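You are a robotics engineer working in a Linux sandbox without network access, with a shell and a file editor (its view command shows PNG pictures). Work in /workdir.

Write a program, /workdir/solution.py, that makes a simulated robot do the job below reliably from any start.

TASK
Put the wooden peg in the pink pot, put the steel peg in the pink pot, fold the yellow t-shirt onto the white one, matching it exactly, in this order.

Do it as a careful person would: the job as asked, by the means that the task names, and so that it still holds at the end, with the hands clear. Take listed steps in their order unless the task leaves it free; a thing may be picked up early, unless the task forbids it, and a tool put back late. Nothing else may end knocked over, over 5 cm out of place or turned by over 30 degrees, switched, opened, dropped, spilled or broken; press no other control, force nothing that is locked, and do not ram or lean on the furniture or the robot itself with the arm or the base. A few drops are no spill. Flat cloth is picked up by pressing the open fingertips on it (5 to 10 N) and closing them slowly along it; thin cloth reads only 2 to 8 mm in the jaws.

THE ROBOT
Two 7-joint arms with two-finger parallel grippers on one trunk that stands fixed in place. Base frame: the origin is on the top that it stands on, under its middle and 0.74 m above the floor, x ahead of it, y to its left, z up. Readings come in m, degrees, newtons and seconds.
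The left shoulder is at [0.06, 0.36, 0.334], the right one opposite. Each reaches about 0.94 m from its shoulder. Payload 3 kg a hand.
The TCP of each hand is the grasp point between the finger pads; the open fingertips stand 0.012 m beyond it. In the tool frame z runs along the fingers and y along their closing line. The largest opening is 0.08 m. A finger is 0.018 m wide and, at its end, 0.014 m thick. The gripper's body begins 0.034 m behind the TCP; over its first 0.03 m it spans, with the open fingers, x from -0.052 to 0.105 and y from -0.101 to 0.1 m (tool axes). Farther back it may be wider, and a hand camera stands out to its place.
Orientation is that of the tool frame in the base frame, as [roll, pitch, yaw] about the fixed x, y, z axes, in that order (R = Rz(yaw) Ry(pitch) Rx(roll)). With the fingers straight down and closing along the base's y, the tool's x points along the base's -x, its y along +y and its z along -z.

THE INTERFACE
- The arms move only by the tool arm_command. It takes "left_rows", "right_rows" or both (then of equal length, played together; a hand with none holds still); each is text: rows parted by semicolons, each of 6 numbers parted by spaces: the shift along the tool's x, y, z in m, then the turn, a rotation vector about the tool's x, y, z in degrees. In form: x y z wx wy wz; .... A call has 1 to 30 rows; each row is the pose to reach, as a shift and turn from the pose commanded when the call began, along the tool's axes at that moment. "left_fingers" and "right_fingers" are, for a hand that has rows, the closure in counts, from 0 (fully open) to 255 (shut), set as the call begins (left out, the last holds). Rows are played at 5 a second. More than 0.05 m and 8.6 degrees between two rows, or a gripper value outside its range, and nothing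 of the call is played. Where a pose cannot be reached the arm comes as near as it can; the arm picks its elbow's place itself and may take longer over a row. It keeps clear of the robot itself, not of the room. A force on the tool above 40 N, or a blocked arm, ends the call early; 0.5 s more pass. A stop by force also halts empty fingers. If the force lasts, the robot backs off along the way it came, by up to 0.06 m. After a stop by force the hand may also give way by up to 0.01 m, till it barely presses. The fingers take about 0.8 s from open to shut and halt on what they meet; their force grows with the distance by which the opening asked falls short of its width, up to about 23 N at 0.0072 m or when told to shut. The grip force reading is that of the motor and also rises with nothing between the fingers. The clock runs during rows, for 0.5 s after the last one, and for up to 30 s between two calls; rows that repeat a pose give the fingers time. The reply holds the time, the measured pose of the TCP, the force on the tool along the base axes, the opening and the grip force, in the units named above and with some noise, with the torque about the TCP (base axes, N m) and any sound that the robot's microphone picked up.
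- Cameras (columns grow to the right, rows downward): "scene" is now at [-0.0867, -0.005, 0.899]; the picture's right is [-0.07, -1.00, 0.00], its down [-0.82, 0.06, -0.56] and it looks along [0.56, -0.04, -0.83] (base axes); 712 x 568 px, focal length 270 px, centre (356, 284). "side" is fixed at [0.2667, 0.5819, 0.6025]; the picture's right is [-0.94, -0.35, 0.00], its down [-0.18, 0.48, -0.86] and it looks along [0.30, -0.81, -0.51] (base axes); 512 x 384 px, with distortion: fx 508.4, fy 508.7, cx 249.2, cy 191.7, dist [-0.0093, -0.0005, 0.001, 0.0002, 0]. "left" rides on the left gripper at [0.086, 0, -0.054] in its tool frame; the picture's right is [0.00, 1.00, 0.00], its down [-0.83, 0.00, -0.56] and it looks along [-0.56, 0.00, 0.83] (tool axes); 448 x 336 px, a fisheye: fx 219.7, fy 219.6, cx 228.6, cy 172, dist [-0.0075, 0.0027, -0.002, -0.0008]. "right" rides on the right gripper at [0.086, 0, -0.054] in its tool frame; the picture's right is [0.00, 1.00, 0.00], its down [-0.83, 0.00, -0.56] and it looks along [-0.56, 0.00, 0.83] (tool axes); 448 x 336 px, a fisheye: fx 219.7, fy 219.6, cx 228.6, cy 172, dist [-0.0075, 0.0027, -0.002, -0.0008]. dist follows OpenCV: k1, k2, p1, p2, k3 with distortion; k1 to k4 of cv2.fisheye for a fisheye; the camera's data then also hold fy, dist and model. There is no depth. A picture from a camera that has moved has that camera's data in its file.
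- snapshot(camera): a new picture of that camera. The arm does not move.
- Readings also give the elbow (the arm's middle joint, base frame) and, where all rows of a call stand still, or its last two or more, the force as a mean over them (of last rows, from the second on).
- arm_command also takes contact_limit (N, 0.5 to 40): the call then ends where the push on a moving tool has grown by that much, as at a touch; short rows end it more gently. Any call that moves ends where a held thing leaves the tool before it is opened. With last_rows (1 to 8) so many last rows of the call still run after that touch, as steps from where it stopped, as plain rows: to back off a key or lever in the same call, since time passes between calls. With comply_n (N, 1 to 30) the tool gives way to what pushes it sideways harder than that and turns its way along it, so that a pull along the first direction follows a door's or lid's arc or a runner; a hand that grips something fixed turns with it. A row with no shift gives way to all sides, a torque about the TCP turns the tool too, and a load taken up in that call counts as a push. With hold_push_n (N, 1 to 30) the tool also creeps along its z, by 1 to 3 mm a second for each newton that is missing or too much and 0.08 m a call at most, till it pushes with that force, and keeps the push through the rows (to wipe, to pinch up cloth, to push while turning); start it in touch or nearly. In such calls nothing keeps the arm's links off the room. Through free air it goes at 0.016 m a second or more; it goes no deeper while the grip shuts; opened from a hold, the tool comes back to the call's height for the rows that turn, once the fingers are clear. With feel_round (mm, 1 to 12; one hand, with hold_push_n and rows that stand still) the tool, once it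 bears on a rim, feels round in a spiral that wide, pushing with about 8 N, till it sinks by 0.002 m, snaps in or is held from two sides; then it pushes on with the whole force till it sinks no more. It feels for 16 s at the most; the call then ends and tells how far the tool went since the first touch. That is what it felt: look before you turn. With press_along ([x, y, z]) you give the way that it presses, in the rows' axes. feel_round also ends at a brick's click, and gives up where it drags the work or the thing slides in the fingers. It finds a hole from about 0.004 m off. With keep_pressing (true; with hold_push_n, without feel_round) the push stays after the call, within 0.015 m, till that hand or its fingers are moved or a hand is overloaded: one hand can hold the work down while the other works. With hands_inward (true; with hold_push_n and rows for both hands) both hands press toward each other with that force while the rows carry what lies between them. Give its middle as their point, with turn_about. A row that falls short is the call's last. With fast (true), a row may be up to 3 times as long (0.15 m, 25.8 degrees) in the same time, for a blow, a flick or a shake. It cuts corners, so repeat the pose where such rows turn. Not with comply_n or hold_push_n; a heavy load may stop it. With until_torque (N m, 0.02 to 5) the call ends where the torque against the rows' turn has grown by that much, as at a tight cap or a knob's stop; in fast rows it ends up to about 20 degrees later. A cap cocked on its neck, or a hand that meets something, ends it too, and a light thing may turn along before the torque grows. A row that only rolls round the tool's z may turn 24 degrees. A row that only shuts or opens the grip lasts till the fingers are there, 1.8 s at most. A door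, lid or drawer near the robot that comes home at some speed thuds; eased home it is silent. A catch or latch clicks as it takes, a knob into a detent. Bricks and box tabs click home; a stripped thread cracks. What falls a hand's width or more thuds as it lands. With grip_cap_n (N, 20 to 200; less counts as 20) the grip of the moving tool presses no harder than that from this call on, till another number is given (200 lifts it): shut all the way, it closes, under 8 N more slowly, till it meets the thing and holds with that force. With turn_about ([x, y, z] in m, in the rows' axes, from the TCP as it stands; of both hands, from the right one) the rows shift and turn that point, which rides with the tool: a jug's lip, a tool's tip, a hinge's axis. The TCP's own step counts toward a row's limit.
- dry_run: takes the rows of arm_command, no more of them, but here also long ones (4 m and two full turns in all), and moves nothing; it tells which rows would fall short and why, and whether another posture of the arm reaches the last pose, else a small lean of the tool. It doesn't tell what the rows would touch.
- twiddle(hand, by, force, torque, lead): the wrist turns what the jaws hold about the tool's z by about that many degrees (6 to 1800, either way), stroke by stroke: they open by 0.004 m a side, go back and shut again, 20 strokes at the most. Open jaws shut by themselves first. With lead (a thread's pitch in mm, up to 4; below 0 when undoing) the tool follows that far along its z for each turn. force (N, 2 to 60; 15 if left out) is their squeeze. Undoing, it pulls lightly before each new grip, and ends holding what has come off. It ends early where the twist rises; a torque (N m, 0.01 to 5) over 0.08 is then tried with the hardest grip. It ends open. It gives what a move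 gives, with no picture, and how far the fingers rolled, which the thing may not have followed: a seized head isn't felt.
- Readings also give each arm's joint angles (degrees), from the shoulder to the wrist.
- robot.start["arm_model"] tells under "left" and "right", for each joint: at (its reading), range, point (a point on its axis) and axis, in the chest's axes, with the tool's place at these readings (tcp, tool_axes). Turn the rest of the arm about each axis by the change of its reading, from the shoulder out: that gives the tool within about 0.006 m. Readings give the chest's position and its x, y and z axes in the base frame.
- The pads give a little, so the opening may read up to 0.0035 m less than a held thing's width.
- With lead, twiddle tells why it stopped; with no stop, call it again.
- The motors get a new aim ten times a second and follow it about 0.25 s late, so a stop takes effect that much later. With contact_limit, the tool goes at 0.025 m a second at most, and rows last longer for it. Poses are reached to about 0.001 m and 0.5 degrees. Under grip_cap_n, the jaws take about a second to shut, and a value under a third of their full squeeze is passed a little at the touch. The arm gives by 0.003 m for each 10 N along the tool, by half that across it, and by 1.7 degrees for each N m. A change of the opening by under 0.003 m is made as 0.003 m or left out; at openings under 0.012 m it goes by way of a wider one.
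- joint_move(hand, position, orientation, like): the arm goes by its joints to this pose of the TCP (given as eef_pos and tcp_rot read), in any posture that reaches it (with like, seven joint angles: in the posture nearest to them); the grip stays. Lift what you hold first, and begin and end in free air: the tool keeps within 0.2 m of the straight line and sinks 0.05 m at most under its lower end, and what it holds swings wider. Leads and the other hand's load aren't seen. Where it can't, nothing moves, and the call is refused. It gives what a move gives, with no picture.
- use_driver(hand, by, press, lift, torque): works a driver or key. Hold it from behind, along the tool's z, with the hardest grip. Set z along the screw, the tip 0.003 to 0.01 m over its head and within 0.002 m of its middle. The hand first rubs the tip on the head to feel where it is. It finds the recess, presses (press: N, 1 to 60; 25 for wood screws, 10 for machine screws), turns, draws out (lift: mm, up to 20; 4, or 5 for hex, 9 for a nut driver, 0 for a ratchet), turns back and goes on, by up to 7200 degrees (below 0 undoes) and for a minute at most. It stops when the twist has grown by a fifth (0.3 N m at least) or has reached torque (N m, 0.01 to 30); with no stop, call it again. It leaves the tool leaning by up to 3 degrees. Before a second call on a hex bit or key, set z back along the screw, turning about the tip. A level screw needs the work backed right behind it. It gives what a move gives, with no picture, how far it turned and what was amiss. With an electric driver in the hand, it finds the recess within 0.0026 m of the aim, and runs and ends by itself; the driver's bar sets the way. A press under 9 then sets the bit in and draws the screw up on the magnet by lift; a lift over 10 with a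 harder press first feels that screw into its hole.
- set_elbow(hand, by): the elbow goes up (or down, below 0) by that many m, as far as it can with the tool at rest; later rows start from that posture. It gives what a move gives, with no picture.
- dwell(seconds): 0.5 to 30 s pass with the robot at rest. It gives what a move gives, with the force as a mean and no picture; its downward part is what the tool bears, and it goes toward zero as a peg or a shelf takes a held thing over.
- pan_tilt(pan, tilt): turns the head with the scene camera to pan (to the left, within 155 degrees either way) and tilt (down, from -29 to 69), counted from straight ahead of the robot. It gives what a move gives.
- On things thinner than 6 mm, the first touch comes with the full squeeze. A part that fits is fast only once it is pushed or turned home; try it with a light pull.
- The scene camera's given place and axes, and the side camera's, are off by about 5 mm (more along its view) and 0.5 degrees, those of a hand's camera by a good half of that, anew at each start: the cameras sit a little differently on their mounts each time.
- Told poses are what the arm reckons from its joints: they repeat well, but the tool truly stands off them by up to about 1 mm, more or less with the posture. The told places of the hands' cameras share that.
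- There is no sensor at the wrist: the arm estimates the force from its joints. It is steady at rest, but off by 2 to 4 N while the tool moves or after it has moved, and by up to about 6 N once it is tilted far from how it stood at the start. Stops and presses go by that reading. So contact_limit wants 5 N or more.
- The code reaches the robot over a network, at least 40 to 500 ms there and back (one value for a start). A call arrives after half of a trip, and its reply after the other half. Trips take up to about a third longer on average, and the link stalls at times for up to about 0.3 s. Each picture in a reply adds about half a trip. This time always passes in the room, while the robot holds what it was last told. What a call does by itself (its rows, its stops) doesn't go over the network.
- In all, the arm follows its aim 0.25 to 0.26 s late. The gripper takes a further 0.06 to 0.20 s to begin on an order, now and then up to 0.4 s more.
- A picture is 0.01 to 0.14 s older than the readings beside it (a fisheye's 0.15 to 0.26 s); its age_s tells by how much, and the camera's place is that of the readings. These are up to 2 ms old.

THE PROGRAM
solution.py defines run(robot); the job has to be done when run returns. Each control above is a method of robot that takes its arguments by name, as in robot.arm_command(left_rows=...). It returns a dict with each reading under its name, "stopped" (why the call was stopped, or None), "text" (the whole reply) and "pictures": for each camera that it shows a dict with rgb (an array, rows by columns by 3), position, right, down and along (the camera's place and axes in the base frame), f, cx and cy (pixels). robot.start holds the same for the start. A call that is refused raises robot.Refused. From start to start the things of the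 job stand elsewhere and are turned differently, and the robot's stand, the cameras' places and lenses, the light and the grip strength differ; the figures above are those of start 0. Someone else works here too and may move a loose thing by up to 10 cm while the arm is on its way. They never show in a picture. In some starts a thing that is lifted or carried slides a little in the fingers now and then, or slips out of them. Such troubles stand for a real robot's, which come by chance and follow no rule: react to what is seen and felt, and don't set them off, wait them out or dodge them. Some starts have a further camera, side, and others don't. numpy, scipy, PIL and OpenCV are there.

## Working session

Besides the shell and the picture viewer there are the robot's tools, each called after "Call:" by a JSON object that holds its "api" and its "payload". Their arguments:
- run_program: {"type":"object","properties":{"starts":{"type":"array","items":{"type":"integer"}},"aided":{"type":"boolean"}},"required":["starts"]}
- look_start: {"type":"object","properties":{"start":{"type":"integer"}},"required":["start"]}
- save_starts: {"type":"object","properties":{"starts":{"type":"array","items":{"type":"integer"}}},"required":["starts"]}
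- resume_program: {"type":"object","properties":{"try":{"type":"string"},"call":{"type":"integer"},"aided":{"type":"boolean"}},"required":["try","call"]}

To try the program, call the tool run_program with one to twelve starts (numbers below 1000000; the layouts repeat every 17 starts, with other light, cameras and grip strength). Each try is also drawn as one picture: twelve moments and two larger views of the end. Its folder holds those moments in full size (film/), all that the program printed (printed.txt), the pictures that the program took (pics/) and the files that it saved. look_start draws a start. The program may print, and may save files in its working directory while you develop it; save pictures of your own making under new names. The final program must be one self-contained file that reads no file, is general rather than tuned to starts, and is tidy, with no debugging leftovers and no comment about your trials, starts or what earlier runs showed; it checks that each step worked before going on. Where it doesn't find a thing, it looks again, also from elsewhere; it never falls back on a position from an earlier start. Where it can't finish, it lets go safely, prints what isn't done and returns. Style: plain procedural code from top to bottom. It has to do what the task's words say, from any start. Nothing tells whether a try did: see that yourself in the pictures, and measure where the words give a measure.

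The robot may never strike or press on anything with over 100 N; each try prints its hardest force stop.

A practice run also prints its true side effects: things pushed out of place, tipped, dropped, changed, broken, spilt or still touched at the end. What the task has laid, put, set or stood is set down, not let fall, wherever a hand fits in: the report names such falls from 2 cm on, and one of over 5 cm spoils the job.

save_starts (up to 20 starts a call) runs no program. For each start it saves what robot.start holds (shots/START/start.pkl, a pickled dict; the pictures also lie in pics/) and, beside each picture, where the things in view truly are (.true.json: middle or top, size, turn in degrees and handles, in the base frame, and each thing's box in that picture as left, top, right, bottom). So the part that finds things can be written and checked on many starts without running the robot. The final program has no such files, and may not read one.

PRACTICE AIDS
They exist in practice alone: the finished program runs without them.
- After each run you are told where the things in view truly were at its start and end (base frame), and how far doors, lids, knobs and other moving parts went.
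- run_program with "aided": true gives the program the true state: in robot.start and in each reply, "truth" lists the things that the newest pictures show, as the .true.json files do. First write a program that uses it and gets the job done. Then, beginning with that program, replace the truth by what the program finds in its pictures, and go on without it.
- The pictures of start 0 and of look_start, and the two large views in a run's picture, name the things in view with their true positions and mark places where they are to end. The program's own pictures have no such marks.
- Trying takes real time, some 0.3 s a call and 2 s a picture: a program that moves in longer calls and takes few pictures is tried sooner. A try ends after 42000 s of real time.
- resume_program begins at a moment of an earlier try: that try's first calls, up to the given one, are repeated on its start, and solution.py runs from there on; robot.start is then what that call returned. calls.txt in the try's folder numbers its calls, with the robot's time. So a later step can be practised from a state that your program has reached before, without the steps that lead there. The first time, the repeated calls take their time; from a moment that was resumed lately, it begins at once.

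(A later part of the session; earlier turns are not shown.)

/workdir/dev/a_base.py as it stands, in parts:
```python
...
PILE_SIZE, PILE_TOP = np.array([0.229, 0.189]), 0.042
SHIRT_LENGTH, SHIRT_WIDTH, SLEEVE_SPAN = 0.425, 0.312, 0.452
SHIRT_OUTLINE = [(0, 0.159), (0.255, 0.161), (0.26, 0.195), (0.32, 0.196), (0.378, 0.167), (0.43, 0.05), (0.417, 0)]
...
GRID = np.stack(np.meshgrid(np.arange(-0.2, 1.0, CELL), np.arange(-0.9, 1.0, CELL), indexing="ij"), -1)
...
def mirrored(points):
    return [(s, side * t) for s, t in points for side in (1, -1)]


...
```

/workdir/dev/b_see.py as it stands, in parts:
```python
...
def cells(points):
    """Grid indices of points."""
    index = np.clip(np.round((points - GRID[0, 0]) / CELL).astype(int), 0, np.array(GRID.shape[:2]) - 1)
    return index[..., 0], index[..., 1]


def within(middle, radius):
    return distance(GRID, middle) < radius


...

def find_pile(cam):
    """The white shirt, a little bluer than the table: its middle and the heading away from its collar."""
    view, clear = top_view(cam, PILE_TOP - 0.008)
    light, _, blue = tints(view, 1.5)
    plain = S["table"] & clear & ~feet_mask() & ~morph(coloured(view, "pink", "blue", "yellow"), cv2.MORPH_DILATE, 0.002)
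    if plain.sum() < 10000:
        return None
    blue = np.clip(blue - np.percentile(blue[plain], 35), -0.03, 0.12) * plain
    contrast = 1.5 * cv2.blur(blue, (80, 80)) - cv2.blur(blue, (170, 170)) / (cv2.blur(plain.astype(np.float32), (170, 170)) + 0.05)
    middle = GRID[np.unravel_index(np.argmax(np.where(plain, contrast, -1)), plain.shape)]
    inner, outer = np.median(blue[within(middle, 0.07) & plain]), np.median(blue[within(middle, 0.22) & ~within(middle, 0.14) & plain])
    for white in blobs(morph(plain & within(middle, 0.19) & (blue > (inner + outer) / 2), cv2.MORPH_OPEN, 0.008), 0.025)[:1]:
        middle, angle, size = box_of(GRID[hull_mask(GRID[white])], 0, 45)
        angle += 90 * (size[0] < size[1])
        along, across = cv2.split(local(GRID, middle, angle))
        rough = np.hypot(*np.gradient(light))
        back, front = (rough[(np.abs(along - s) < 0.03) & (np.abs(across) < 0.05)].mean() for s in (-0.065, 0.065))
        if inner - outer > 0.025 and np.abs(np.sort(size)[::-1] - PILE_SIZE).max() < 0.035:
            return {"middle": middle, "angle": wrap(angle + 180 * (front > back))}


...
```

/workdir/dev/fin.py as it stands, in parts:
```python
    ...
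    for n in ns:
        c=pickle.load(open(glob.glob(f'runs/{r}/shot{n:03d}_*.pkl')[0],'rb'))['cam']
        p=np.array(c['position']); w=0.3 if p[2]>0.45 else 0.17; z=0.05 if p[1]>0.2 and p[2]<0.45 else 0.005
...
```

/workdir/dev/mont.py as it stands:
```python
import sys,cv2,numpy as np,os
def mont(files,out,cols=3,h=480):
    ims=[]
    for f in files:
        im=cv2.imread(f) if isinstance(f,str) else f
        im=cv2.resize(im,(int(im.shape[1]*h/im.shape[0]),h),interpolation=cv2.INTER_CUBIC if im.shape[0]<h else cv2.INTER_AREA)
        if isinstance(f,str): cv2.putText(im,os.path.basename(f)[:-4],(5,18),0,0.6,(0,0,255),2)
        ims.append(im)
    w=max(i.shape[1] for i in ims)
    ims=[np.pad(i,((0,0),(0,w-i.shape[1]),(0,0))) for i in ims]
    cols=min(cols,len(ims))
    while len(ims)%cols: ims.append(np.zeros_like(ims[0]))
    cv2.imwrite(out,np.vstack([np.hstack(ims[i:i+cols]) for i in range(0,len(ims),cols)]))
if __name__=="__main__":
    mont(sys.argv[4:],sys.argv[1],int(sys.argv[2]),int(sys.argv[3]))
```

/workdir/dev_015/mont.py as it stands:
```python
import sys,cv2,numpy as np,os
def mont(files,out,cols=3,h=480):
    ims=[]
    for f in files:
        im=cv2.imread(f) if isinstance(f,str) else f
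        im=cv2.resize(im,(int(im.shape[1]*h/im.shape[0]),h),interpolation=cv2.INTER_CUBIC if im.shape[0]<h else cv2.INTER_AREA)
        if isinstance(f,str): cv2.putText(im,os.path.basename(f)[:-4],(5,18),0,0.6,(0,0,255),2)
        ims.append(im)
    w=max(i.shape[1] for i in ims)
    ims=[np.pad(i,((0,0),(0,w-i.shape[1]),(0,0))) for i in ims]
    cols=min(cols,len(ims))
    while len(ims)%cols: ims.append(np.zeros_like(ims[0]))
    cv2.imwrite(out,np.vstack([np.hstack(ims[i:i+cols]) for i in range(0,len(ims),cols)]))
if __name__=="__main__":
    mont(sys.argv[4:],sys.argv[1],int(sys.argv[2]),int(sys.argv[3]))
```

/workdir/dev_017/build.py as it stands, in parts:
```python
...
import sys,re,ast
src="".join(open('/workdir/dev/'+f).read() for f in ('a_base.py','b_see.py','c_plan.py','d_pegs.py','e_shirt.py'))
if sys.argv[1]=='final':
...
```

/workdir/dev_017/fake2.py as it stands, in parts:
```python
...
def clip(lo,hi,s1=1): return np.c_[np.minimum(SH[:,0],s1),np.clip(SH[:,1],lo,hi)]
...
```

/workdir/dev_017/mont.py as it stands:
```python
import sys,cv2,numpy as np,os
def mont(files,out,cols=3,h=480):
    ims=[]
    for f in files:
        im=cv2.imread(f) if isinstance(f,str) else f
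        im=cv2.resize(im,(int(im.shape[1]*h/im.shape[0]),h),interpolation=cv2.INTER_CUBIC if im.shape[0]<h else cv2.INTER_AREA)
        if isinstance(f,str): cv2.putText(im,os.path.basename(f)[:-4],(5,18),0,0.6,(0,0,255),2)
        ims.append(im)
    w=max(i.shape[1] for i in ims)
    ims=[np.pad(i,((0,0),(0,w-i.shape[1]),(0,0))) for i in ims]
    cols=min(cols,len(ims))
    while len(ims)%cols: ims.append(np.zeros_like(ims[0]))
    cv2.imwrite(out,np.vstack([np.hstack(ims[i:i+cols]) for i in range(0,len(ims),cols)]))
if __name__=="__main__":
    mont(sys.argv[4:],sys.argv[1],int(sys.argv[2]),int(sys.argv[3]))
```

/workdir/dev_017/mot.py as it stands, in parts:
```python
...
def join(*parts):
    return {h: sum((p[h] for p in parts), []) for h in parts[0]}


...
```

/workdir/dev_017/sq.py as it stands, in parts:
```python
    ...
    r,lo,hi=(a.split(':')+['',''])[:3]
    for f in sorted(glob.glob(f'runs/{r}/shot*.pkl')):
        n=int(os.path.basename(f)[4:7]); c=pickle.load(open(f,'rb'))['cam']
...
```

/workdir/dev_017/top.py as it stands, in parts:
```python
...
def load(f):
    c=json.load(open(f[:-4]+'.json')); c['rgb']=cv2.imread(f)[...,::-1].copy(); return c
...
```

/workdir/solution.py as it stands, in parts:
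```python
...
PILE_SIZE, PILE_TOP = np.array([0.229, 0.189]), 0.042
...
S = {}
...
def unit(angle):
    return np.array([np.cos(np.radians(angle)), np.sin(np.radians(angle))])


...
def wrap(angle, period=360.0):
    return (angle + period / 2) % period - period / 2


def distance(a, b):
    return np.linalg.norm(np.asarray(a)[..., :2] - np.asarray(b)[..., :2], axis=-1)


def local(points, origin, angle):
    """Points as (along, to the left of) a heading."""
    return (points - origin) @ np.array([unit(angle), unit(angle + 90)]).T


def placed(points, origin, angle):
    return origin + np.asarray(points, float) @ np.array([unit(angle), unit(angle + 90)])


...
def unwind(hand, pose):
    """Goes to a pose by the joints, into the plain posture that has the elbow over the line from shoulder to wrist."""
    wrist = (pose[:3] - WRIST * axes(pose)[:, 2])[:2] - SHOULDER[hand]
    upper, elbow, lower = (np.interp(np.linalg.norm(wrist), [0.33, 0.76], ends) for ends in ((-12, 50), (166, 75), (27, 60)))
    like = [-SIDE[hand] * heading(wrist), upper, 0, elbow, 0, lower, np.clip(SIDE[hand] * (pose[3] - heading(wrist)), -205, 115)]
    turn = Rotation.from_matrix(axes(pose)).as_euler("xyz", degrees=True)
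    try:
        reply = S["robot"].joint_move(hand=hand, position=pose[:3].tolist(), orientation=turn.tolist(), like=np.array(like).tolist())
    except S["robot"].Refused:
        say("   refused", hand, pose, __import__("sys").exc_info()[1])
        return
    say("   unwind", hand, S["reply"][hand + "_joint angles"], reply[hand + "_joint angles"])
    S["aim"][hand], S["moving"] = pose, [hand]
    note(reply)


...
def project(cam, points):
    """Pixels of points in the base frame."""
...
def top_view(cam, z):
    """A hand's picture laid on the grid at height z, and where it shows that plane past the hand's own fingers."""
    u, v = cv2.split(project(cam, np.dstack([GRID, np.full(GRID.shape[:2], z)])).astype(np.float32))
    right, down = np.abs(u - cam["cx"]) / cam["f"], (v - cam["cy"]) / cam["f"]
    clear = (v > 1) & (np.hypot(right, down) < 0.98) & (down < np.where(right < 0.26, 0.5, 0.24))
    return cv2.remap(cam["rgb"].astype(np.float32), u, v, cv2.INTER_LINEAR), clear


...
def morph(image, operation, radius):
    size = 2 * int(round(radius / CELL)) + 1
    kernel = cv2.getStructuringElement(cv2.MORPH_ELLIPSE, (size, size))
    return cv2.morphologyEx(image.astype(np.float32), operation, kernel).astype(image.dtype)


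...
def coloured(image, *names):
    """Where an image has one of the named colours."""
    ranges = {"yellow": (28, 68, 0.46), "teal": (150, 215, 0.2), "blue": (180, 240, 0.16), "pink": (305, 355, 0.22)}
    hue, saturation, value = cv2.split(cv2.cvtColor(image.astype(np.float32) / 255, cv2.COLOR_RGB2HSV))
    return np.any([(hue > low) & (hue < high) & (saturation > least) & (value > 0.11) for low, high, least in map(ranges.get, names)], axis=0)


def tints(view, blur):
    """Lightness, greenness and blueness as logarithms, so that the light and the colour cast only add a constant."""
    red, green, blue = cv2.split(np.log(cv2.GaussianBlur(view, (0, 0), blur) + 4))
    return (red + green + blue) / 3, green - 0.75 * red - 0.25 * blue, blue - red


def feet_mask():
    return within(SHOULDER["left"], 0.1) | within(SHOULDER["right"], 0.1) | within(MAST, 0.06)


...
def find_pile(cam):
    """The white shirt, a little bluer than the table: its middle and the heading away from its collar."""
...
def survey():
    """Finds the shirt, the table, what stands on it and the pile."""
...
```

View /workdir/v/m.png

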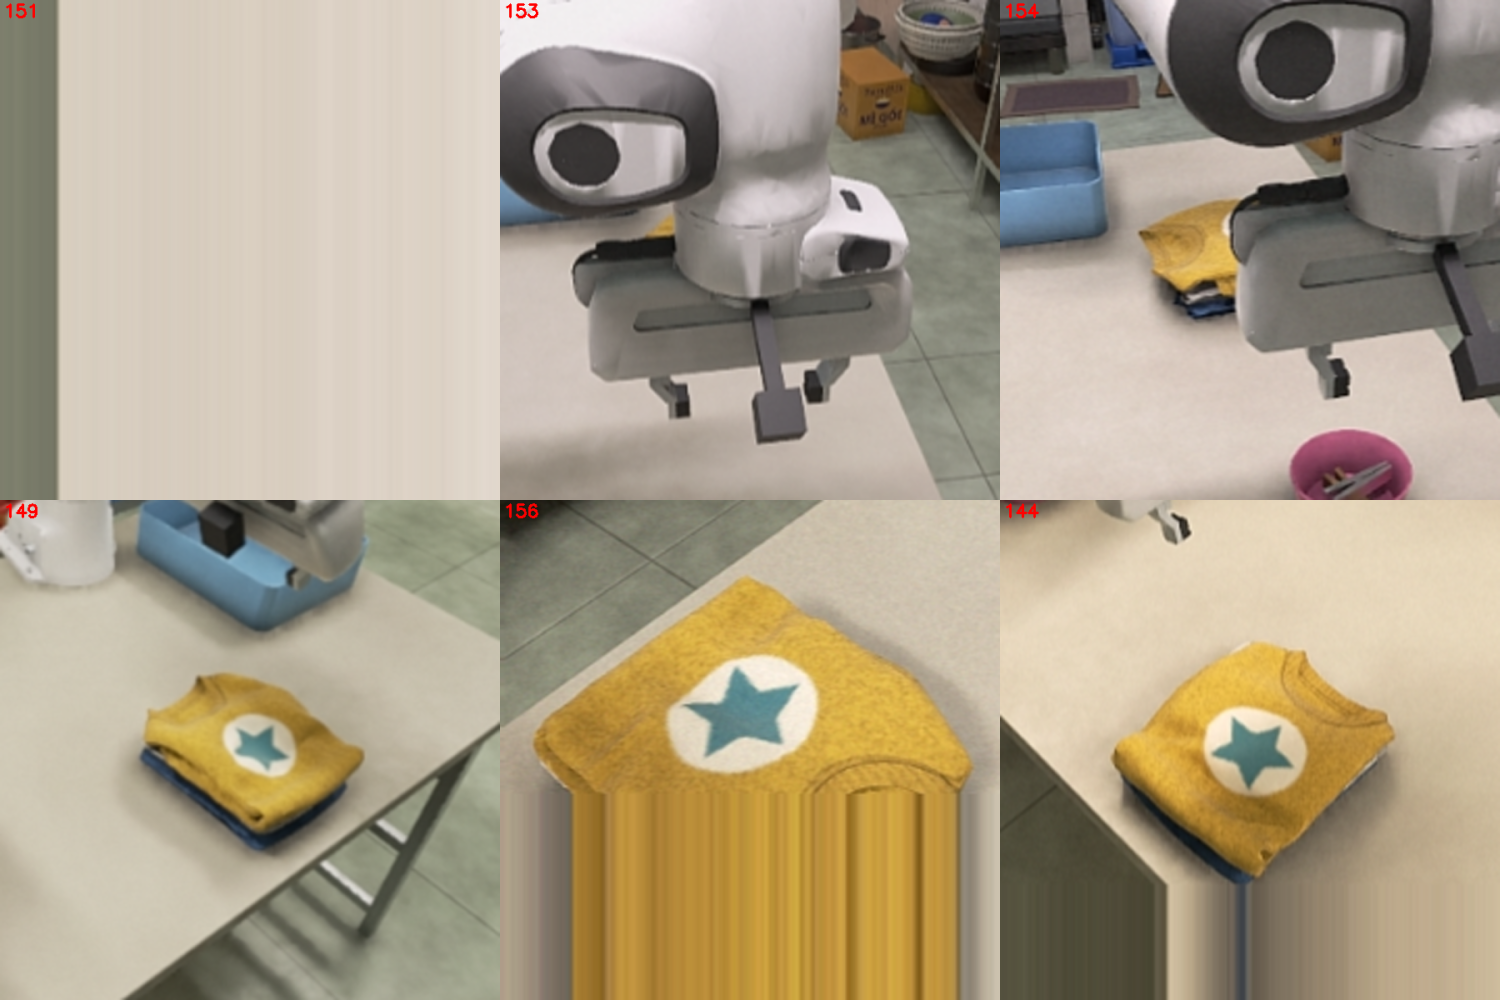

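```bash
cd /workdir && cat > dev/lay.py <<'EOF'
"""True corners of the packet, counted from its fold: lay.py RUN..."""
import sys,glob,pickle,os,re; sys.path[:0]=['/workdir','/workdir/dev']
os.chdir('/workdir')
from solution import *
for r in sys.argv[1:]:
    t=open(f'runs/{r}/log.txt').read()
    for n,x,y,a,l,w in re.findall(r'#(\d+)see: area.*\n.*\n   packet \[(\S+) (\S+)\] (\S+) \[(\S+) (\S+)\]',t):
        d=pickle.load(open(glob.glob(f'runs/{r}/shot{int(n):03d}_*.pkl')[0],'rb'))
        T={q['name']:q for q in d['truth'] or []}
        if 'yellow t-shirt' not in T: continue
        Y=T['yellow t-shirt']
        if len(sys.argv)==2 and int(n)<20: print(Y)
        a=float(a); o=np.array([float(x),float(y)])-unit(a)*float(l)/2
        f=lambda p:'(%.0f %.0f z%.0f)'%(*1e3*local(np.array(p[:2]),o,a),1e3*p[2])
        k=[q for q in Y if 'top' in q][0]
        print(r[-3:],n,'size',l,w,'mid',f(Y['centre']),'corners',*map(f,Y['own_corners']),'top',f(Y[k]),'box',np.round(Y.get('size',0),3))
EOF
python3 dev/lay.py 018_start144 | cut -c1-600; python3 dev/lay.py 018_start{151,153,154,149,156}
```

```text
{'name': 'yellow t-shirt', 'centre': [0.562, 0.032, 0.014], 'corners': [[0.637, 0.149, 0.008], [0.442, 0.084, 0.006], [0.5, -0.077, 0.027], [0.68, -0.013, 0.007]], 'top_z': 0.041, 'own_corners': [[0.664, 0.03, 0.007], [0.646, 0.092, 0.004], [0.574, 0.073, 0.013], [0.598, -0.022, 0.017]], 'lies_open': 0.27, 'neck': [0.667, 0.076, 0.002]}Traceback (most recent call last):
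  File "/workdir/dev/lay.py", line 16, in <module>
    print(r[-3:],n,'size',l,w,'mid',f(Y['centre']),'corners',*map(f,Y['own_corners']),'top',f(Y[k]),'box',np.round(Y.get('size',0),3))
                                                                                            ~^^^^^^
  File "/workdir/dev/lay.py", line 14, in <lambda>
    f=lambda p:'(%.0f %.0f z%.0f)'%(*1e3*local(np.array(p[:2]),o,a),1e3*p[2])
                                                        ~^^^^
TypeError: 'float' object is not subscriptable
Traceback (most recent call last):
  File "/workdir/dev/lay.py", line 16, in <module>
    print(r[-3:],n,'size',l,w,'mid',f(Y['centre']),'corners',*map(f,Y['own_corners']),'top',f(Y[k]),'box',np.round(Y.get('size',0),3))
                                                                                            ~^^^^^^
  File "/workdir/dev/lay.py", line 14, in <lambda>
    f=lambda p:'(%.0f %.0f z%.0f)'%(*1e3*local(np.array(p[:2]),o,a),1e3*p[2])
                                                        ~^^^^
TypeError: 'float' object is not subscriptable
```

```bash
cd /workdir && cat > dev/lay.py <<'EOF'
"""True shape of the packet, counted from its fold, and its true overhang on the pile: lay.py RUN..."""
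import sys,glob,pickle,os,re; sys.path[:0]=['/workdir','/workdir/dev']
os.chdir('/workdir')
from solution import *
for r in sys.argv[1:]:
    t=open(f'runs/{r}/log.txt').read()
    for n,x,y,a,l,w in re.findall(r'#(\d+)see: area.*\n.*\n   packet \[(\S+) (\S+)\] (\S+) \[(\S+) (\S+)\]',t):
        d=pickle.load(open(glob.glob(f'runs/{r}/shot{int(n):03d}_*.pkl')[0],'rb'))
        T={q['name']:q for q in d['truth'] or []}
        if 'yellow t-shirt' not in T: continue
        Y=T['yellow t-shirt']; C=np.array(Y['corners'])[:,:2]
        a=float(a); o=np.array([float(x),float(y)])-unit(a)*float(l)/2
        f=lambda p:'(%.0f %.0f z%.0f)'%(*1e3*local(np.array(p[:2]),o,a),1e3*p[2])
        s='%s #%s seen %s %s mid%s hem%s%s neck%s top %.0f'%(r[-3:],n,l,w,f(Y['centre']),*map(f,Y['own_corners'][:2]),f(Y['neck']),1e3*Y['top_z'])
        W=T.get('folded white t-shirt')
        if W and distance(W['centre'],Y['centre'])<0.1:
            L=local(C,np.array(W['centre'][:2]),W['yaw']-90); s+=' | corners on pile '+' '.join('(%.0f %.0f)'%tuple(1e3*p) for p in L)
        print(s)
if W: print(W)
EOF
python3 dev/lay.py 018_start{151,153,154,149,156,144}
```

```text
151 #18 seen 0.391 0.182 mid(198 -3 z9) hem(-18 -34 z6)(76 69 z25) neck(392 -9 z2) top 43
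151 #19 seen 0.209 0.185 mid(98 -4 z14) hem(213 -52 z8)(172 58 z10) neck(209 -10 z2) top 47
151 #22 seen 0.215 0.185 mid(101 -4 z13) hem(210 -57 z8)(177 57 z10) neck(216 -9 z2) top 50
151 #23 seen 0.216 0.201 mid(101 2 z54) hem(182 94 z37)(164 -68 z56) neck(221 -7 z37) top 77 | corners on pile (101 83) (-111 82) (-104 -114) (98 -94)
151 #24 seen 0.207 0.199 mid(102 2 z54) hem(179 92 z26)(173 -59 z54) neck(212 -4 z24) top 78 | corners on pile (86 91) (-124 84) (-107 -115) (89 -92)
151 #25 seen 0.208 0.197 mid(102 4 z52) hem(189 85 z35)(182 -47 z51) neck(204 -3 z25) top 74 | corners on pile (72 88) (-129 88) (-115 -112) (86 -94)
151 #27 seen 0.209 0.197 mid(102 3 z52) hem(188 86 z35)(182 -47 z51) neck(205 -2 z25) top 74 | corners on pile (73 88) (-128 88) (-115 -112) (88 -92)
153 #19 seen 0.214 0.177 mid(95 -1 z13) hem(197 -30 z11)(174 23 z17) neck(215 -4 z2) top 47
153 #22 seen 0.218 0.177 mid(96 -2 z12) hem(191 -36 z10)(174 26 z20) neck(218 -6 z2) top 44
153 #23 seen 0.229 0.173 mid(103 3 z57) hem(180 53 z47)(161 -35 z47) neck(234 5 z43) top 83 | corners on pile (111 82) (-100 71) (-99 -85) (112 -84)
153 #25 seen 0.232 0.175 mid(102 3 z57) hem(179 52 z47)(160 -35 z46) neck(234 5 z43) top 83 | corners on pile (-102 70) (-98 -85) (113 -85) (111 81)
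154 #19 seen 0.213 0.180 mid(98 3 z14) hem(179 -10 z13)(185 42 z23) neck(218 14 z3) top 46
154 #22 seen 0.216 0.179 mid(98 3 z13) hem(177 -15 z14)(185 43 z23) neck(222 13 z2) top 43
154 #23 seen 0.225 0.178 mid(98 -2 z55) hem(162 40 z58)(167 -56 z53) neck(230 -13 z43) top 76 | corners on pile (106 85) (-128 60) (-95 -86) (109 -87)
154 #25 seen 0.226 0.179 mid(97 -3 z55) hem(162 39 z58)(168 -57 z53) neck(230 -14 z43) top 76 | corners on pile (-129 59) (-96 -87) (109 -87) (107 85)
149 #19 seen 0.215 0.184 mid(99 -0 z13) hem(189 -24 z11)(196 34 z6) neck(217 3 z2) top 43
149 #23 seen 0.218 0.185 mid(98 1 z12) hem(186 -25 z15)(193 35 z7) neck(220 3 z2) top 45
149 #24 seen 0.222 0.182 mid(101 0 z57) hem(172 41 z50)(167 -59 z45) neck(227 4 z43) top 82 | corners on pile (112 84) (-91 77) (-83 -87) (111 -94)
149 #26 seen 0.223 0.183 mid(102 0 z57) hem(172 41 z50)(167 -59 z45) neck(227 4 z43) top 82 | corners on pile (113 82) (-91 76) (-83 -87) (110 -95)
156 #18 seen 0.206 0.184 mid(96 -2 z14) hem(202 -32 z5)(198 43 z7) neck(208 1 z2) top 44
156 #22 seen 0.210 0.181 mid(98 -2 z12) hem(203 -36 z6)(198 38 z7) neck(212 -1 z2) top 44
156 #23 seen 0.219 0.185 mid(97 3 z55) hem(174 67 z47)(168 -66 z49) neck(223 -0 z42) top 78 | corners on pile (-104 85) (-113 -82) (99 -92) (101 86)
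156 #24 seen 0.214 0.184 mid(102 4 z53) hem(178 58 z52)(180 -53 z47) neck(221 -2 z28) top 73 | corners on pile (-124 72) (-123 -87) (99 -86) (93 86)
156 #26 seen 0.214 0.185 mid(102 5 z53) hem(177 60 z52)(182 -50 z47) neck(222 2 z28) top 73 | corners on pile (-125 70) (-122 -88) (99 -85) (91 87)
144 #18 seen 0.211 0.179 mid(98 5 z14) hem(193 -30 z7)(197 34 z4) neck(211 12 z2) top 41
144 #22 seen 0.214 0.178 mid(98 5 z12) hem(194 -29 z7)(194 38 z5) neck(213 14 z2) top 41
144 #23 seen 0.217 0.183 mid(97 -5 z58) hem(156 60 z57)(176 -66 z51) neck(221 -17 z43) top 79 | corners on pile (113 88) (-92 93) (-89 -71) (117 -86)
144 #25 seen 0.219 0.183 mid(97 -4 z58) hem(156 61 z57)(177 -65 z51) neck(222 -15 z43) top 79 | corners on pile (114 90) (-97 88) (-88 -71) (119 -85)
{'name': 'folded white t-shirt', 'centre': [0.551, 0.522, 0.031], 'size': [0.189, 0.229, 0.021], 'yaw': 91.0, 'tilt': 0, 'foot_top_z': [0.021, 0.042]}
```

```bash
cd /workdir && cat > dev/t16.py <<'EOF'
"""find_pile against the truth on all saved close looks."""
import sys,glob,pickle,os,re; sys.path[:0]=['/workdir','/workdir/dev']
os.chdir('/workdir')
import solution as M
from solution import *
from mont import mont
M.say=lambda *a:None
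if not os.path.exists('dev/piles.pkl') or 'fresh' in sys.argv:
    L=[]
    for r in sorted(glob.glob('runs/01[5-9]_*')+glob.glob('runs/02*')):
        if not os.path.exists(r+'/log.txt'): continue
        t=open(r+'/log.txt').read()
        ns=re.findall(r'#(\d+)   not found from \[0 0\] 0 0\n#\d+   pile',t)+re.findall(r'#(\d+)   pile',t)
        if not ns: continue
        fs=sorted(glob.glob(f'{r}/shot*.pkl'))
        it=iter([pickle.load(open(f,'rb'))['cam'] for f in fs[:2]]*3)
        M.travel=lambda *a:True; M.snap=lambda h: next(it); survey()
        last=None
        for n in sorted(map(int,ns)):
            d=pickle.load(open(glob.glob(f'{r}/shot{n:03d}_*.pkl')[0],'rb'))
            W=[q for q in d['truth'] or [] if q['name'].startswith('folded white')]
            if W: last=W[0]
            elif last is None or n-lastn>1:
                for m in range(n+1,n+5):
                    W=[q for g in glob.glob(f'{r}/shot{m:03d}_*.pkl') for q in pickle.load(open(g,'rb'))['truth'] or [] if q['name'].startswith('folded white')]
                    if W: last=W[0]; break
            lastn=n
            if last: L.append((r[5:],n,d['cam'],last,S['table'].copy()))
    pickle.dump(L,open('dev/piles.pkl','wb'))
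L=pickle.load(open('dev/piles.pkl','rb')); ims=[]; E=[]
for r,n,c,W,table in L:
    S['table']=table; p=find_pile(c); o=np.array(W['centre'][:2]); a=W['yaw']-90
    e=p and [*(1e3*local(p['middle'],o,a)).round(0),round(wrap(p['angle']-a),1)]
    print(r,n,np.round(c['position'],2),o,a,e and np.array(e))
    if e: E.append(e)
    g=np.linspace(.17,-.17,440); P2=placed(np.dstack(np.meshgrid(g,g,indexing='ij')),o,a)
    u,v=cv2.split(project(c,np.dstack([P2,np.full((440,440),0.034)])).astype(np.float32)); im=cv2.remap(c['rgb'],u,v,cv2.INTER_CUBIC)[...,::-1].copy()
    for (m,b,col) in [(o,a,(0,200,0))]+([(p['middle'],p['angle'],(0,0,255))] if p else []):
        q=local(placed(np.array([(1,1),(1,-1),(-1,-1),(-1,1)])*PILE_SIZE/2,m,b),o,a)
        cv2.polylines(im,[np.round((.17-q[:,::-1])/.34*439).astype(np.int32)],True,col,1)
    cv2.putText(im,'%s #%d'%(r.split('start')[1],n),(4,16),0,0.55,(0,0,255),2); ims.append(im)
print(np.mean(E,0),np.std(E,0),len(E),len(L))
mont(ims[-20:],'v/m.png',5,390)
EOF
python3 dev/t16.py fresh
```

```text
015_start127 19 [0.55 0.53 0.42] [0.552 0.528] 6.0 [ 2. -2.  0.]
015_start127 20 [0.57 0.21 0.42] [0.571 0.214] 4.0 [ 2. -2.  0.]
015_start136 31 [0.56 0.44 0.42] [0.566 0.453] -1.0 [-1. -1.  1.]
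015_start136 32 [0.56 0.21 0.42] [0.569 0.219] 1.0 None
015_start136 33 [0.55 0.21 0.59] [0.569 0.219] 1.0 [-2. -9.  1.]
015_start137 23 [0.54 0.55 0.42] [0.54 0.56] -4.0 [ 0. -4. -1.]
015_start137 24 [0.51 0.29 0.42] [0.507 0.295] -5.0 [  2. -12.  -3.]
015_start139 19 [0.54 0.53 0.42] [0.54  0.539] -3.0 [ 2. -4. -1.]
015_start139 20 [0.51 0.28 0.42] [0.518 0.284] -3.0 None
015_start139 21 [0.51 0.28 0.6 ] [0.518 0.284] -3.0 [ 0. -5. -1.]
018_start144 19 [0.56 0.52 0.42] [0.552 0.528] 6.0 [ 7. -9. -2.]
018_start144 20 [0.56 0.22 0.42] [0.555 0.228] 2.0 None
018_start144 21 [0.55 0.22 0.59] [0.555 0.228] 2.0 [10. -4.  0.]
018_start149 20 [0.55 0.57 0.42] [0.551 0.566] 5.0 [ 5. -3. -1.]
018_start149 21 [0.56 0.22 0.42] [0.555 0.23 ] 2.0 None
018_start149 22 [0.55 0.22 0.59] [0.555 0.23 ] 2.0 [ 5. -2. -1.]
018_start151 20 [0.63 0.34 0.42] [0.636 0.349] -44.0 [ 2. -7.  0.]
018_start151 21 [0.57 0.28 0.42] [0.575 0.282] -42.0 [ 1. -3.  1.]
018_start153 20 [0.56 0.46 0.42] [0.566 0.453] -1.0 [3. 0. 1.]
018_start153 21 [0.56 0.22 0.42] [0.563 0.231] -1.0 [ 3. -1.  1.]
018_start154 20 [0.54 0.56 0.42] [0.54 0.56] -4.0 [ 2. -3.  1.]
018_start154 21 [0.52 0.28 0.42] [0.524 0.285] -3.0 [ 1. -2.  0.]
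018_start156 19 [0.54 0.54 0.42] [0.54  0.539] -3.0 [ 4. -4.  0.]
018_start156 20 [0.52 0.28 0.42] [0.522 0.284] -3.0 None
018_start156 21 [0.52 0.28 0.6 ] [0.522 0.284] -3.0 [ 2. -4.  1.]
[ 2.5  -4.05 -0.15] [2.67394839 2.97447474 1.10792599] 20 25
```

View /workdir/v/m.png

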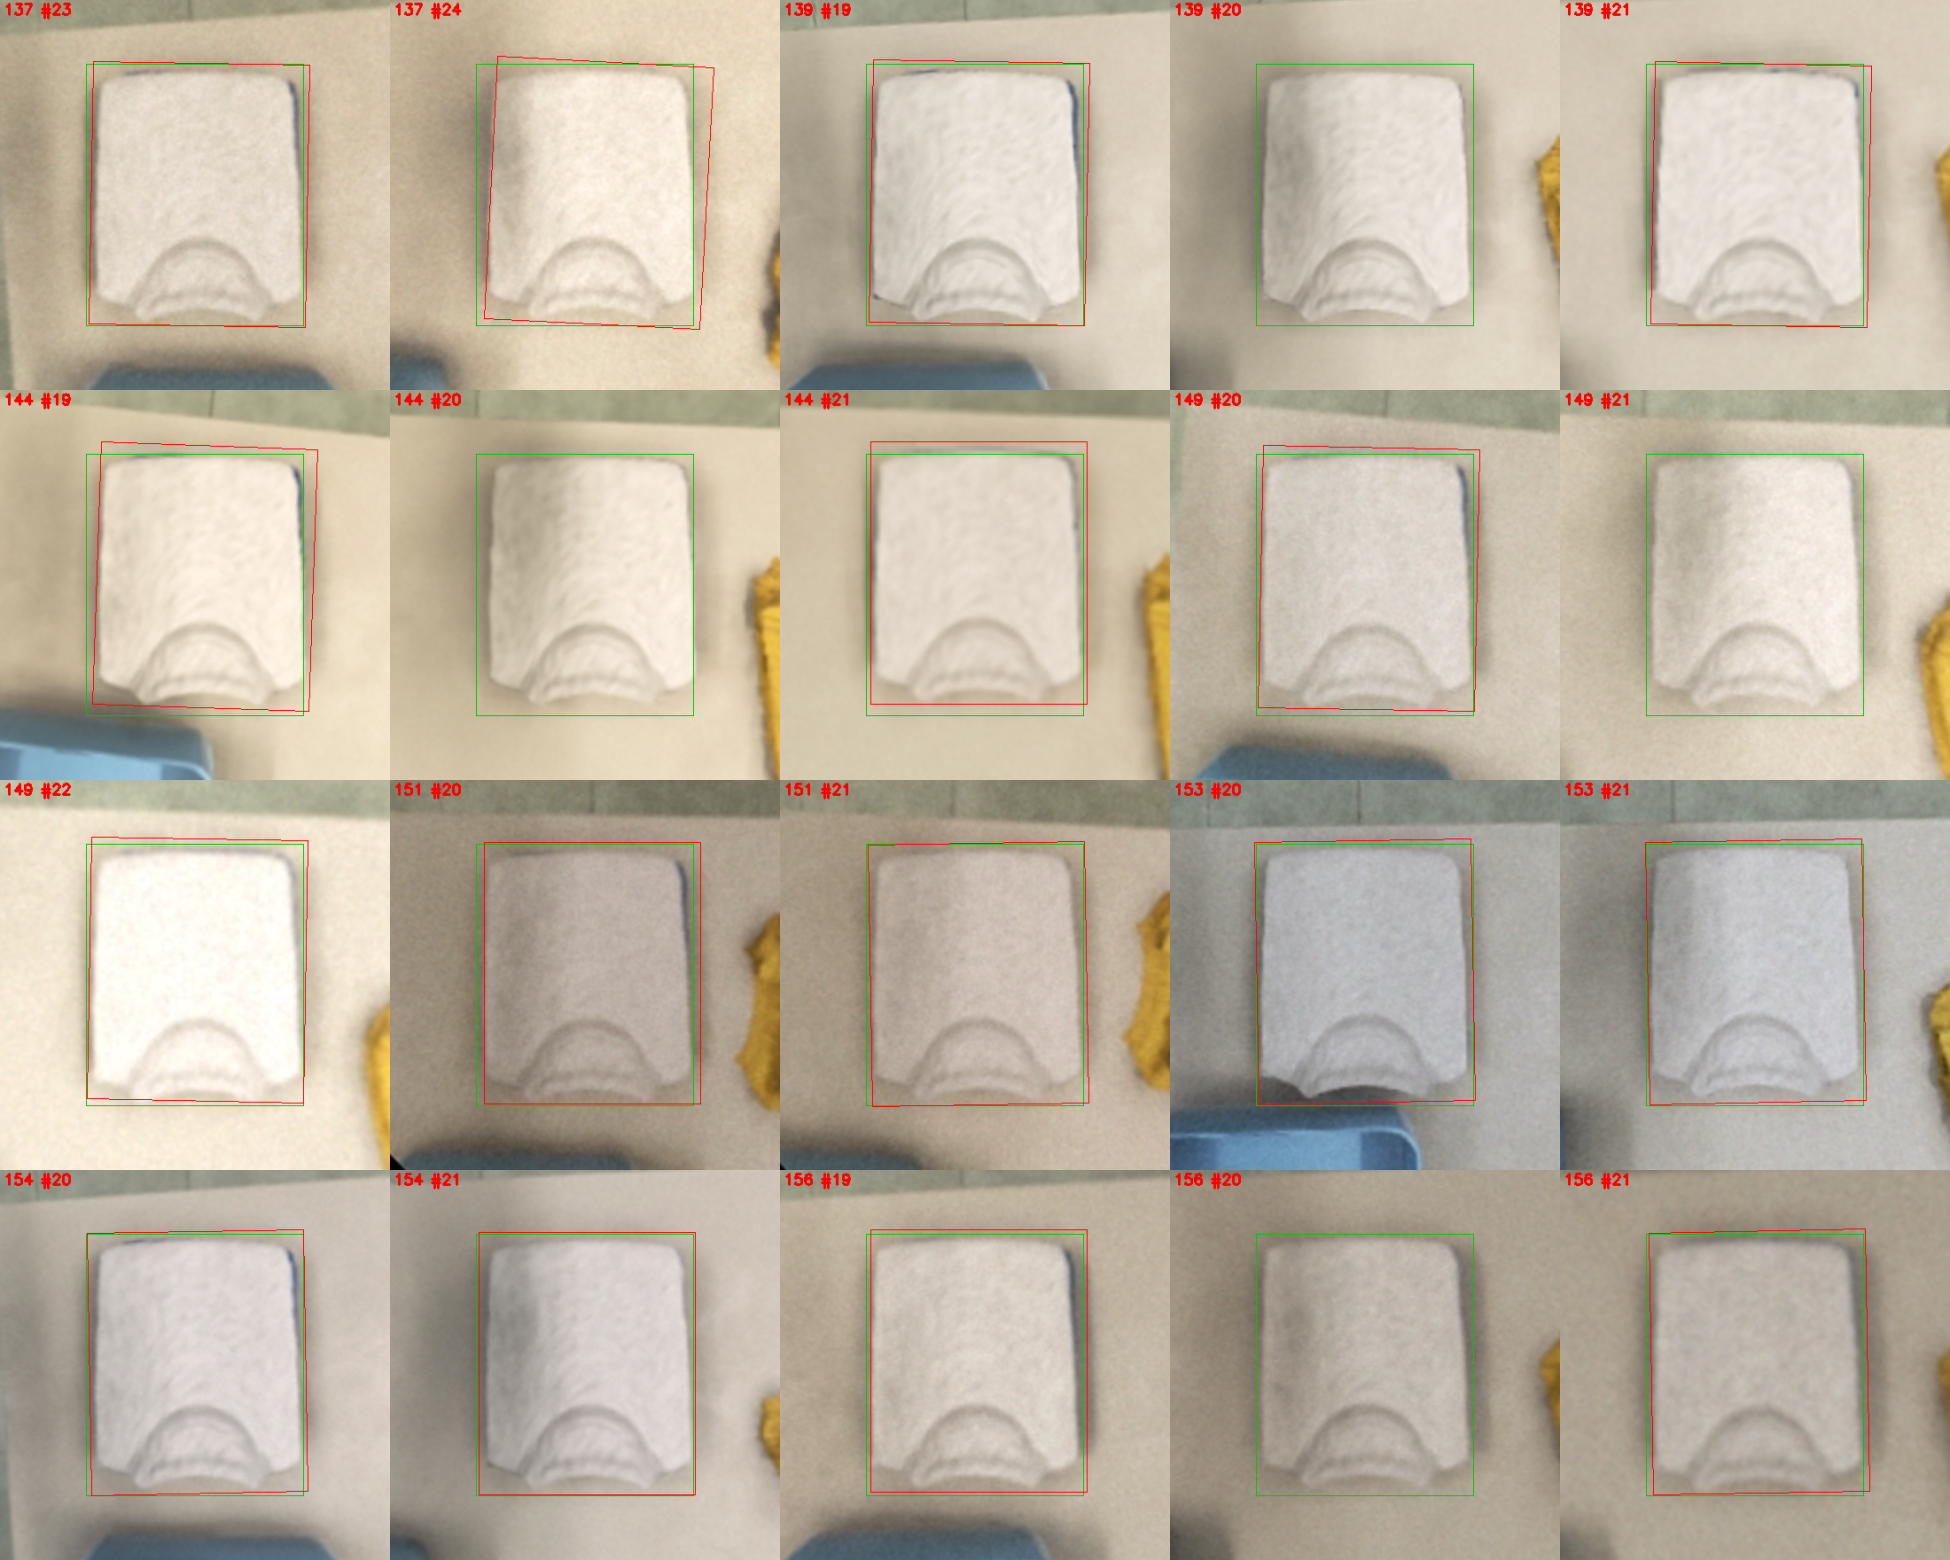

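```bash
cd /workdir && cat > /tmp/avg.py <<'EOF'
import sys,pickle; sys.path[:0]=['/workdir','/workdir/dev']
from solution import *
L=pickle.load(open('/workdir/dev/piles.pkl','rb')); A=[]
g=np.linspace(.14,-.14,561)
for r,n,c,W,table in L:
    if c['position'][2]>0.5: continue
    P2=placed(np.dstack(np.meshgrid(g,g,indexing='ij')),np.array(W['centre'][:2]),W['yaw']-90)
    u,v=cv2.split(project(c,np.dstack([P2,np.full((561,561),0.034)])).astype(np.float32)); im=np.log(cv2.remap(c['rgb'].astype(np.float32),u,v,cv2.INTER_CUBIC).mean(-1)+4)
    A.append(im-cv2.GaussianBlur(im,(0,0),40))
m=np.mean(A,0); gs,gt=np.gradient(cv2.GaussianBlur(m,(0,0),2))
for s in (0.09,0.06,0.03,0,-0.03,-0.06,-0.08):
    i=np.abs(g-s).argmin(); print('s',s,g[:200][gt[i,:200].argmax()].round(4),g[360:][gt[i,360:].argmin()].round(4))
for t in (0.075,0.06,0.04,0.02,0,-0.02,-0.04,-0.06,-0.075):
    j=np.abs(g-t).argmin(); print('t',t,g[:200][gs[:200,j].argmax()].round(4),g[430:][gs[430:,j].argmin()].round(4),gs[:200,j].max().round(4),gs[430:,j].min().round(4),'arc',g[300:420][m[300:420,j].argmin()].round(4))
cv2.imwrite('/workdir/v/m.png',np.clip(128+m*700,0,255).astype(np.uint8))
EOF
python3 /tmp/avg.py
```

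```text
s 0.09 0.0845 -0.0825
s 0.06 0.0865 -0.085
s 0.03 0.0875 -0.087
s 0 0.088 -0.089
s -0.03 0.089 -0.0905
s -0.06 0.0885 -0.091
s -0.08 0.088 -0.092
t 0.075 0.1005 -0.091 0.0106 -0.0168 arc -0.0225
t 0.06 0.104 -0.0945 0.0121 -0.007 arc -0.019
t 0.04 0.106 -0.1075 0.0135 -0.0106 arc -0.0655
t 0.02 0.1075 -0.0995 0.0103 -0.0134 arc -0.0465
t 0 0.108 -0.097 0.0138 -0.0162 arc -0.0415
t -0.02 0.108 -0.099 0.0115 -0.0137 arc -0.043
t -0.04 0.107 -0.1035 0.01 -0.0096 arc -0.0555
t -0.06 0.1055 -0.078 0.0123 -0.0059 arc -0.01
t -0.075 0.102 -0.0925 0.0092 -0.0138 arc -0.032
```

View /workdir/v/m.png

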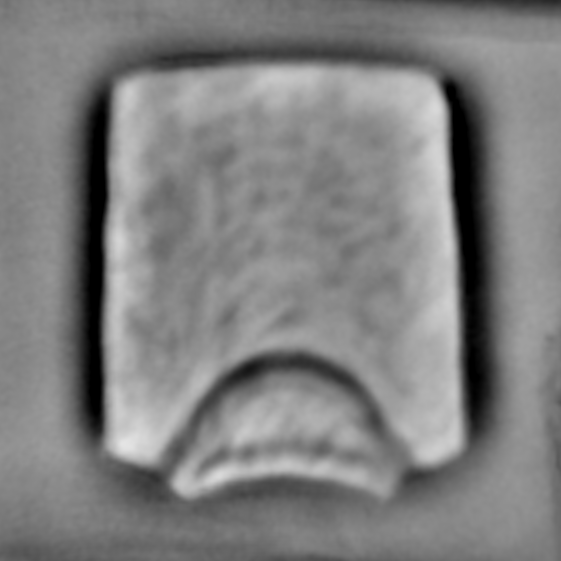

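```bash
cd /workdir && cat > /tmp/ed.py <<'EOF'
def sub(path, old, new, n=1):
    t=open(path).read(); assert t.count(old)>=1, (path, old); assert n==0 or t.count(old)==n, (path, old, t.count(old)); open(path,'w').write(t.replace(old,new))
A,B,C,D,E=['/workdir/dev/'+f for f in ('a_base.py','b_see.py','c_plan.py','d_pegs.py','e_shirt.py')]
EOF
cp /tmp/ed.py dev/ed.py; python3 - <<'EOF'
exec(open('/workdir/dev/ed.py').read())
sub(A,"SHIRT_LENGTH, SHIRT_WIDTH,","PILE_OUTLINE = [(0.108, 0), (0.103, 0.07), (0.09, 0.083), (0, 0.088), (-0.083, 0.09), (-0.094, 0.06), (-0.104, 0.042), (-0.097, 0)]\nSHIRT_LENGTH, SHIRT_WIDTH,")
sub(B,'''def find_pile(cam):''','''def fit_pile(light, middle, angle):
    """Shifts and turns the outline of a folded shirt to where it is clearly lighter inside than outside."""
    edge = np.array(mirrored(np.linspace(PILE_OUTLINE[:-1], PILE_OUTLINE[1:], 6, endpoint=False).reshape(-1, 2)))
    middles, fits = GRID[within(middle, 0.035)], []
    for turn in np.arange(-10, 10.1, 0.5):
        inner, outer = (light[cells(middles[:, None] + placed(edge * scale, 0, angle + turn))] for scale in (0.96, 1.04))
        scores = np.clip(inner - outer, -0.15, 0.15).mean(1)
        fits.append({"middle": middles[scores.argmax()], "angle": wrap(angle + turn), "score": scores.max()})
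    return max(fits, key=lambda fit: fit["score"])


def find_pile(cam):''')
sub(B,'''        angle += 90 * (size[0] < size[1])
        along, across = cv2.split(local(GRID, middle, angle))
        rough = np.hypot(*np.gradient(light))
        back, front = (rough[(np.abs(along - s) < 0.03) & (np.abs(across) < 0.05)].mean() for s in (-0.065, 0.065))
        if inner - outer > 0.025 and np.abs(np.sort(size)[::-1] - PILE_SIZE).max() < 0.035:
            return {"middle": middle, "angle": wrap(angle + 180 * (front > back))}''',
'''        angle += 90 * (size[0] < size[1])
        along, across = cv2.split(local(GRID, middle, angle))
        rough = np.hypot(*np.gradient(light))
        back, front = (rough[(np.abs(along - s) < 0.03) & (np.abs(across) < 0.05)].mean() for s in (-0.065, 0.065))
        if inner - outer > 0.025 and np.abs(np.sort(size)[::-1] - PILE_SIZE).max() < 0.06:
            return fit_pile(light, middle, angle + 180 * (front > back))''')
EOF
python3 dev/build.py '{}' && sed -i 's/round(wrap(p\[.angle.\]-a),1)\]/round(wrap(p["angle"]-a),1),round(p["score"]*1e3)]/' dev/t16.py && python3 dev/t16.py
```

```text
015_start127 19 [0.55 0.53 0.42] [0.552 0.528] 6.0 [ -0.  -2.  -1. 126.]
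015_start127 20 [0.57 0.21 0.42] [0.571 0.214] 4.0 [  1.  -2.   3. 102.]
015_start136 31 [0.56 0.44 0.42] [0.566 0.453] -1.0 [ -4.    1.   -1.5 134. ]
015_start136 32 [0.56 0.21 0.42] [0.569 0.219] 1.0 [ -5.   1.   1. 108.]
015_start136 33 [0.55 0.21 0.59] [0.569 0.219] 1.0 [ -3.   -9.   -0.5 119. ]
015_start137 23 [0.54 0.55 0.42] [0.54 0.56] -4.0 [ -2.   -2.    0.5 123. ]
015_start137 24 [0.51 0.29 0.42] [0.507 0.295] -5.0 [ -1.   -5.    0.5 112. ]
015_start139 19 [0.54 0.53 0.42] [0.54  0.539] -3.0 [ -2.    1.   -0.5 126. ]
015_start139 20 [0.51 0.28 0.42] [0.518 0.284] -3.0 [ -2.   -0.   -0.5 115. ]
015_start139 21 [0.51 0.28 0.6 ] [0.518 0.284] -3.0 [ -4.   -4.   -0.5 118. ]
018_start144 19 [0.56 0.52 0.42] [0.552 0.528] 6.0 [  2.   -4.    1.5 134. ]
018_start144 20 [0.56 0.22 0.42] [0.555 0.228] 2.0 None
018_start144 21 [0.55 0.22 0.59] [0.555 0.228] 2.0 [  7.  -0.   0. 119.]
018_start149 20 [0.55 0.57 0.42] [0.551 0.566] 5.0 [  1.  -0.   2. 111.]
018_start149 21 [0.56 0.22 0.42] [0.555 0.23 ] 2.0 [  3.   -0.    1.5 106. ]
018_start149 22 [0.55 0.22 0.59] [0.555 0.23 ] 2.0 [ -3.    0.    1.5 116. ]
018_start151 20 [0.63 0.34 0.42] [0.636 0.349] -44.0 [ -2.  -1.   1. 116.]
018_start151 21 [0.57 0.28 0.42] [0.575 0.282] -42.0 [ -1.  -1.   1. 114.]
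018_start153 20 [0.56 0.46 0.42] [0.566 0.453] -1.0 [ -0.    1.   -1.5 137. ]
018_start153 21 [0.56 0.22 0.42] [0.563 0.231] -1.0 [  1.    1.   -0.5 112. ]
018_start154 20 [0.54 0.56 0.42] [0.54 0.56] -4.0 [  0.   -2.    0.5 126. ]
018_start154 21 [0.52 0.28 0.42] [0.524 0.285] -3.0 [  0.   -3.    0.5 113. ]
018_start156 19 [0.54 0.54 0.42] [0.54  0.539] -3.0 [ -0.    3.   -0.5 132. ]
018_start156 20 [0.52 0.28 0.42] [0.522 0.284] -3.0 [  2.    2.    0.5 120. ]
018_start156 21 [0.52 0.28 0.6 ] [0.522 0.284] -3.0 [ -2.  -0.   2. 121.]
[ -0.58333333  -1.04166667   0.41666667 119.16666667] [2.56444709 2.55732879 1.13345588 9.00771274] 24 25
```

```bash
cd /workdir && cat > dev/t17.py <<'EOF'
import sys,glob,pickle,os,re; sys.path[:0]=['/workdir','/workdir/dev']
os.chdir('/workdir')
import solution as M
from solution import *
M.say=lambda *a:None
def fit(light, middle, angles, radius):
    edge = np.array(mirrored(np.linspace(PILE_OUTLINE[:-1], PILE_OUTLINE[1:], 6, endpoint=False).reshape(-1, 2)))
    middles, fits = GRID[within(middle, radius)], []
    for angle in angles:
        inner, outer = (light[cells(middles[:, None] + placed(edge * scale, 0, angle))] for scale in (0.96, 1.04))
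        scores = np.clip(inner - outer, -0.15, 0.15).mean(1)
        fits.append((scores.max(), wrap(angle), tuple(middles[scores.argmax()])))
    return max(fits)
def new(cam):
    view, clear = top_view(cam, PILE_TOP - 0.008)
    light, _, blue = tints(view, 1.5)
    plain = S["table"] & clear & ~feet_mask() & ~morph(coloured(view, "pink", "blue", "yellow"), cv2.MORPH_DILATE, 0.002)
    if plain.sum() < 10000: return None
    blue = np.clip(blue - np.percentile(blue[plain], 35), -0.03, 0.12) * plain
    contrast = 1.5 * cv2.blur(blue, (80, 80)) - cv2.blur(blue, (170, 170)) / (cv2.blur(plain.astype(np.float32), (170, 170)) + 0.05)
    middle = GRID[np.unravel_index(np.argmax(np.where(plain, contrast, -1)), plain.shape)]
    s,a,m=fit(light,middle,np.arange(0,360,3.0),0.06)
    s2=fit(light,np.array(m),a+180+np.arange(-6,7,2),0.02)[0]
    along, across = cv2.split(local(GRID, np.array(m), a)); rough = np.hypot(*np.gradient(light))
    back, front = (rough[(np.abs(along - s) < 0.03) & (np.abs(across) < 0.05)].mean() for s in (-0.065, 0.065))
    return s,a,np.array(m),s2,back/front,distance(m,middle)
def show(tag,c,W):
    t0=time.time(); p=new(c); o=np.array(W['centre'][:2]); a=W['yaw']-90
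    print(tag, p and 'score %.3f flip %.3f rough %.1f coarse %.3f err %s %.0f'%(p[0],p[3],p[4],p[5],(1e3*local(p[2],o,a)).round(0),wrap(p[1]-a)),'%.1fs'%(time.time()-t0))
L=pickle.load(open('dev/piles.pkl','rb'))
for r,n,c,W,table in L[::2]+[L[11]]:
    S['table']=table; show('%s %d'%(r,n),c,W)
for r in sorted(glob.glob('runs/01[0-58]_*')):
    fs=sorted(glob.glob(f'{r}/shot*.pkl'))[:2]
    if len(fs)<2 or 'left' not in fs[0]: continue
    D=[pickle.load(open(f,'rb')) for f in fs]
    W=[q for q in D[0]['truth'] or [] if q['name'].startswith('folded white')]
    if not W: continue
    it=iter([d['cam'] for d in D]*3); M.travel=lambda *a:True; M.snap=lambda h: next(it); survey()
    show(r[5:],D[0]['cam'],W[0]); p=new(D[1]['cam']); print('      right', p and round(p[0],3))
EOF
python3 dev/t17.py | paste -sd'\n' | awk '/right/{printf " %s\n",$0;next}{printf "%s%s",(NR<15?"\n":""),$0}'
```

```text
015_start127 19 score 0.126 flip 0.118 rough 3.1 coarse 0.017 err [-0. -2.] 0 1.3s
015_start136 31 score 0.132 flip 0.121 rough 4.1 coarse 0.010 err [-4.  1.] -2 1.3s
015_start136 33 score 0.118 flip 0.114 rough 3.6 coarse 0.008 err [-3. -9.] -1 1.4s
015_start137 24 score 0.111 flip 0.103 rough 3.3 coarse 0.018 err [-1. -5.] -1 1.4s
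015_start139 20 score 0.112 flip 0.103 rough 2.5 coarse 0.013 err [-2. -0.] 0 1.4s
018_start144 19 score 0.133 flip 0.117 rough 3.6 coarse 0.020 err [ 3. -6.] 0 1.3s
018_start144 21 score 0.118 flip 0.110 rough 3.8 coarse 0.012 err [ 7. -0.] 1 1.3s
018_start149 21 score 0.104 flip 0.095 rough 2.0 coarse 0.012 err [ 3. -0.] 1 1.4s
018_start151 20 score 0.114 flip 0.103 rough 2.5 coarse 0.018 err [-2. -1.] 2 1.3s
018_start153 20 score 0.135 flip 0.118 rough 3.8 coarse 0.004 err [-0.  1.] 1 1.4s
018_start154 20 score 0.125 flip 0.112 rough 3.6 coarse 0.018 err [0. 0.] 1 1.4s
018_start156 19 score 0.130 flip 0.121 rough 3.6 coarse 0.023 err [-0.  3.] 0 1.4s
018_start156 21 score 0.124 flip 0.121 rough 0.4 coarse 0.008 err [6. 0.] -180 1.4s
018_start144 20 score 0.111 flip 0.097 rough 1.9 coarse 0.009 err [ 3. -6.] 1 1.4s
```

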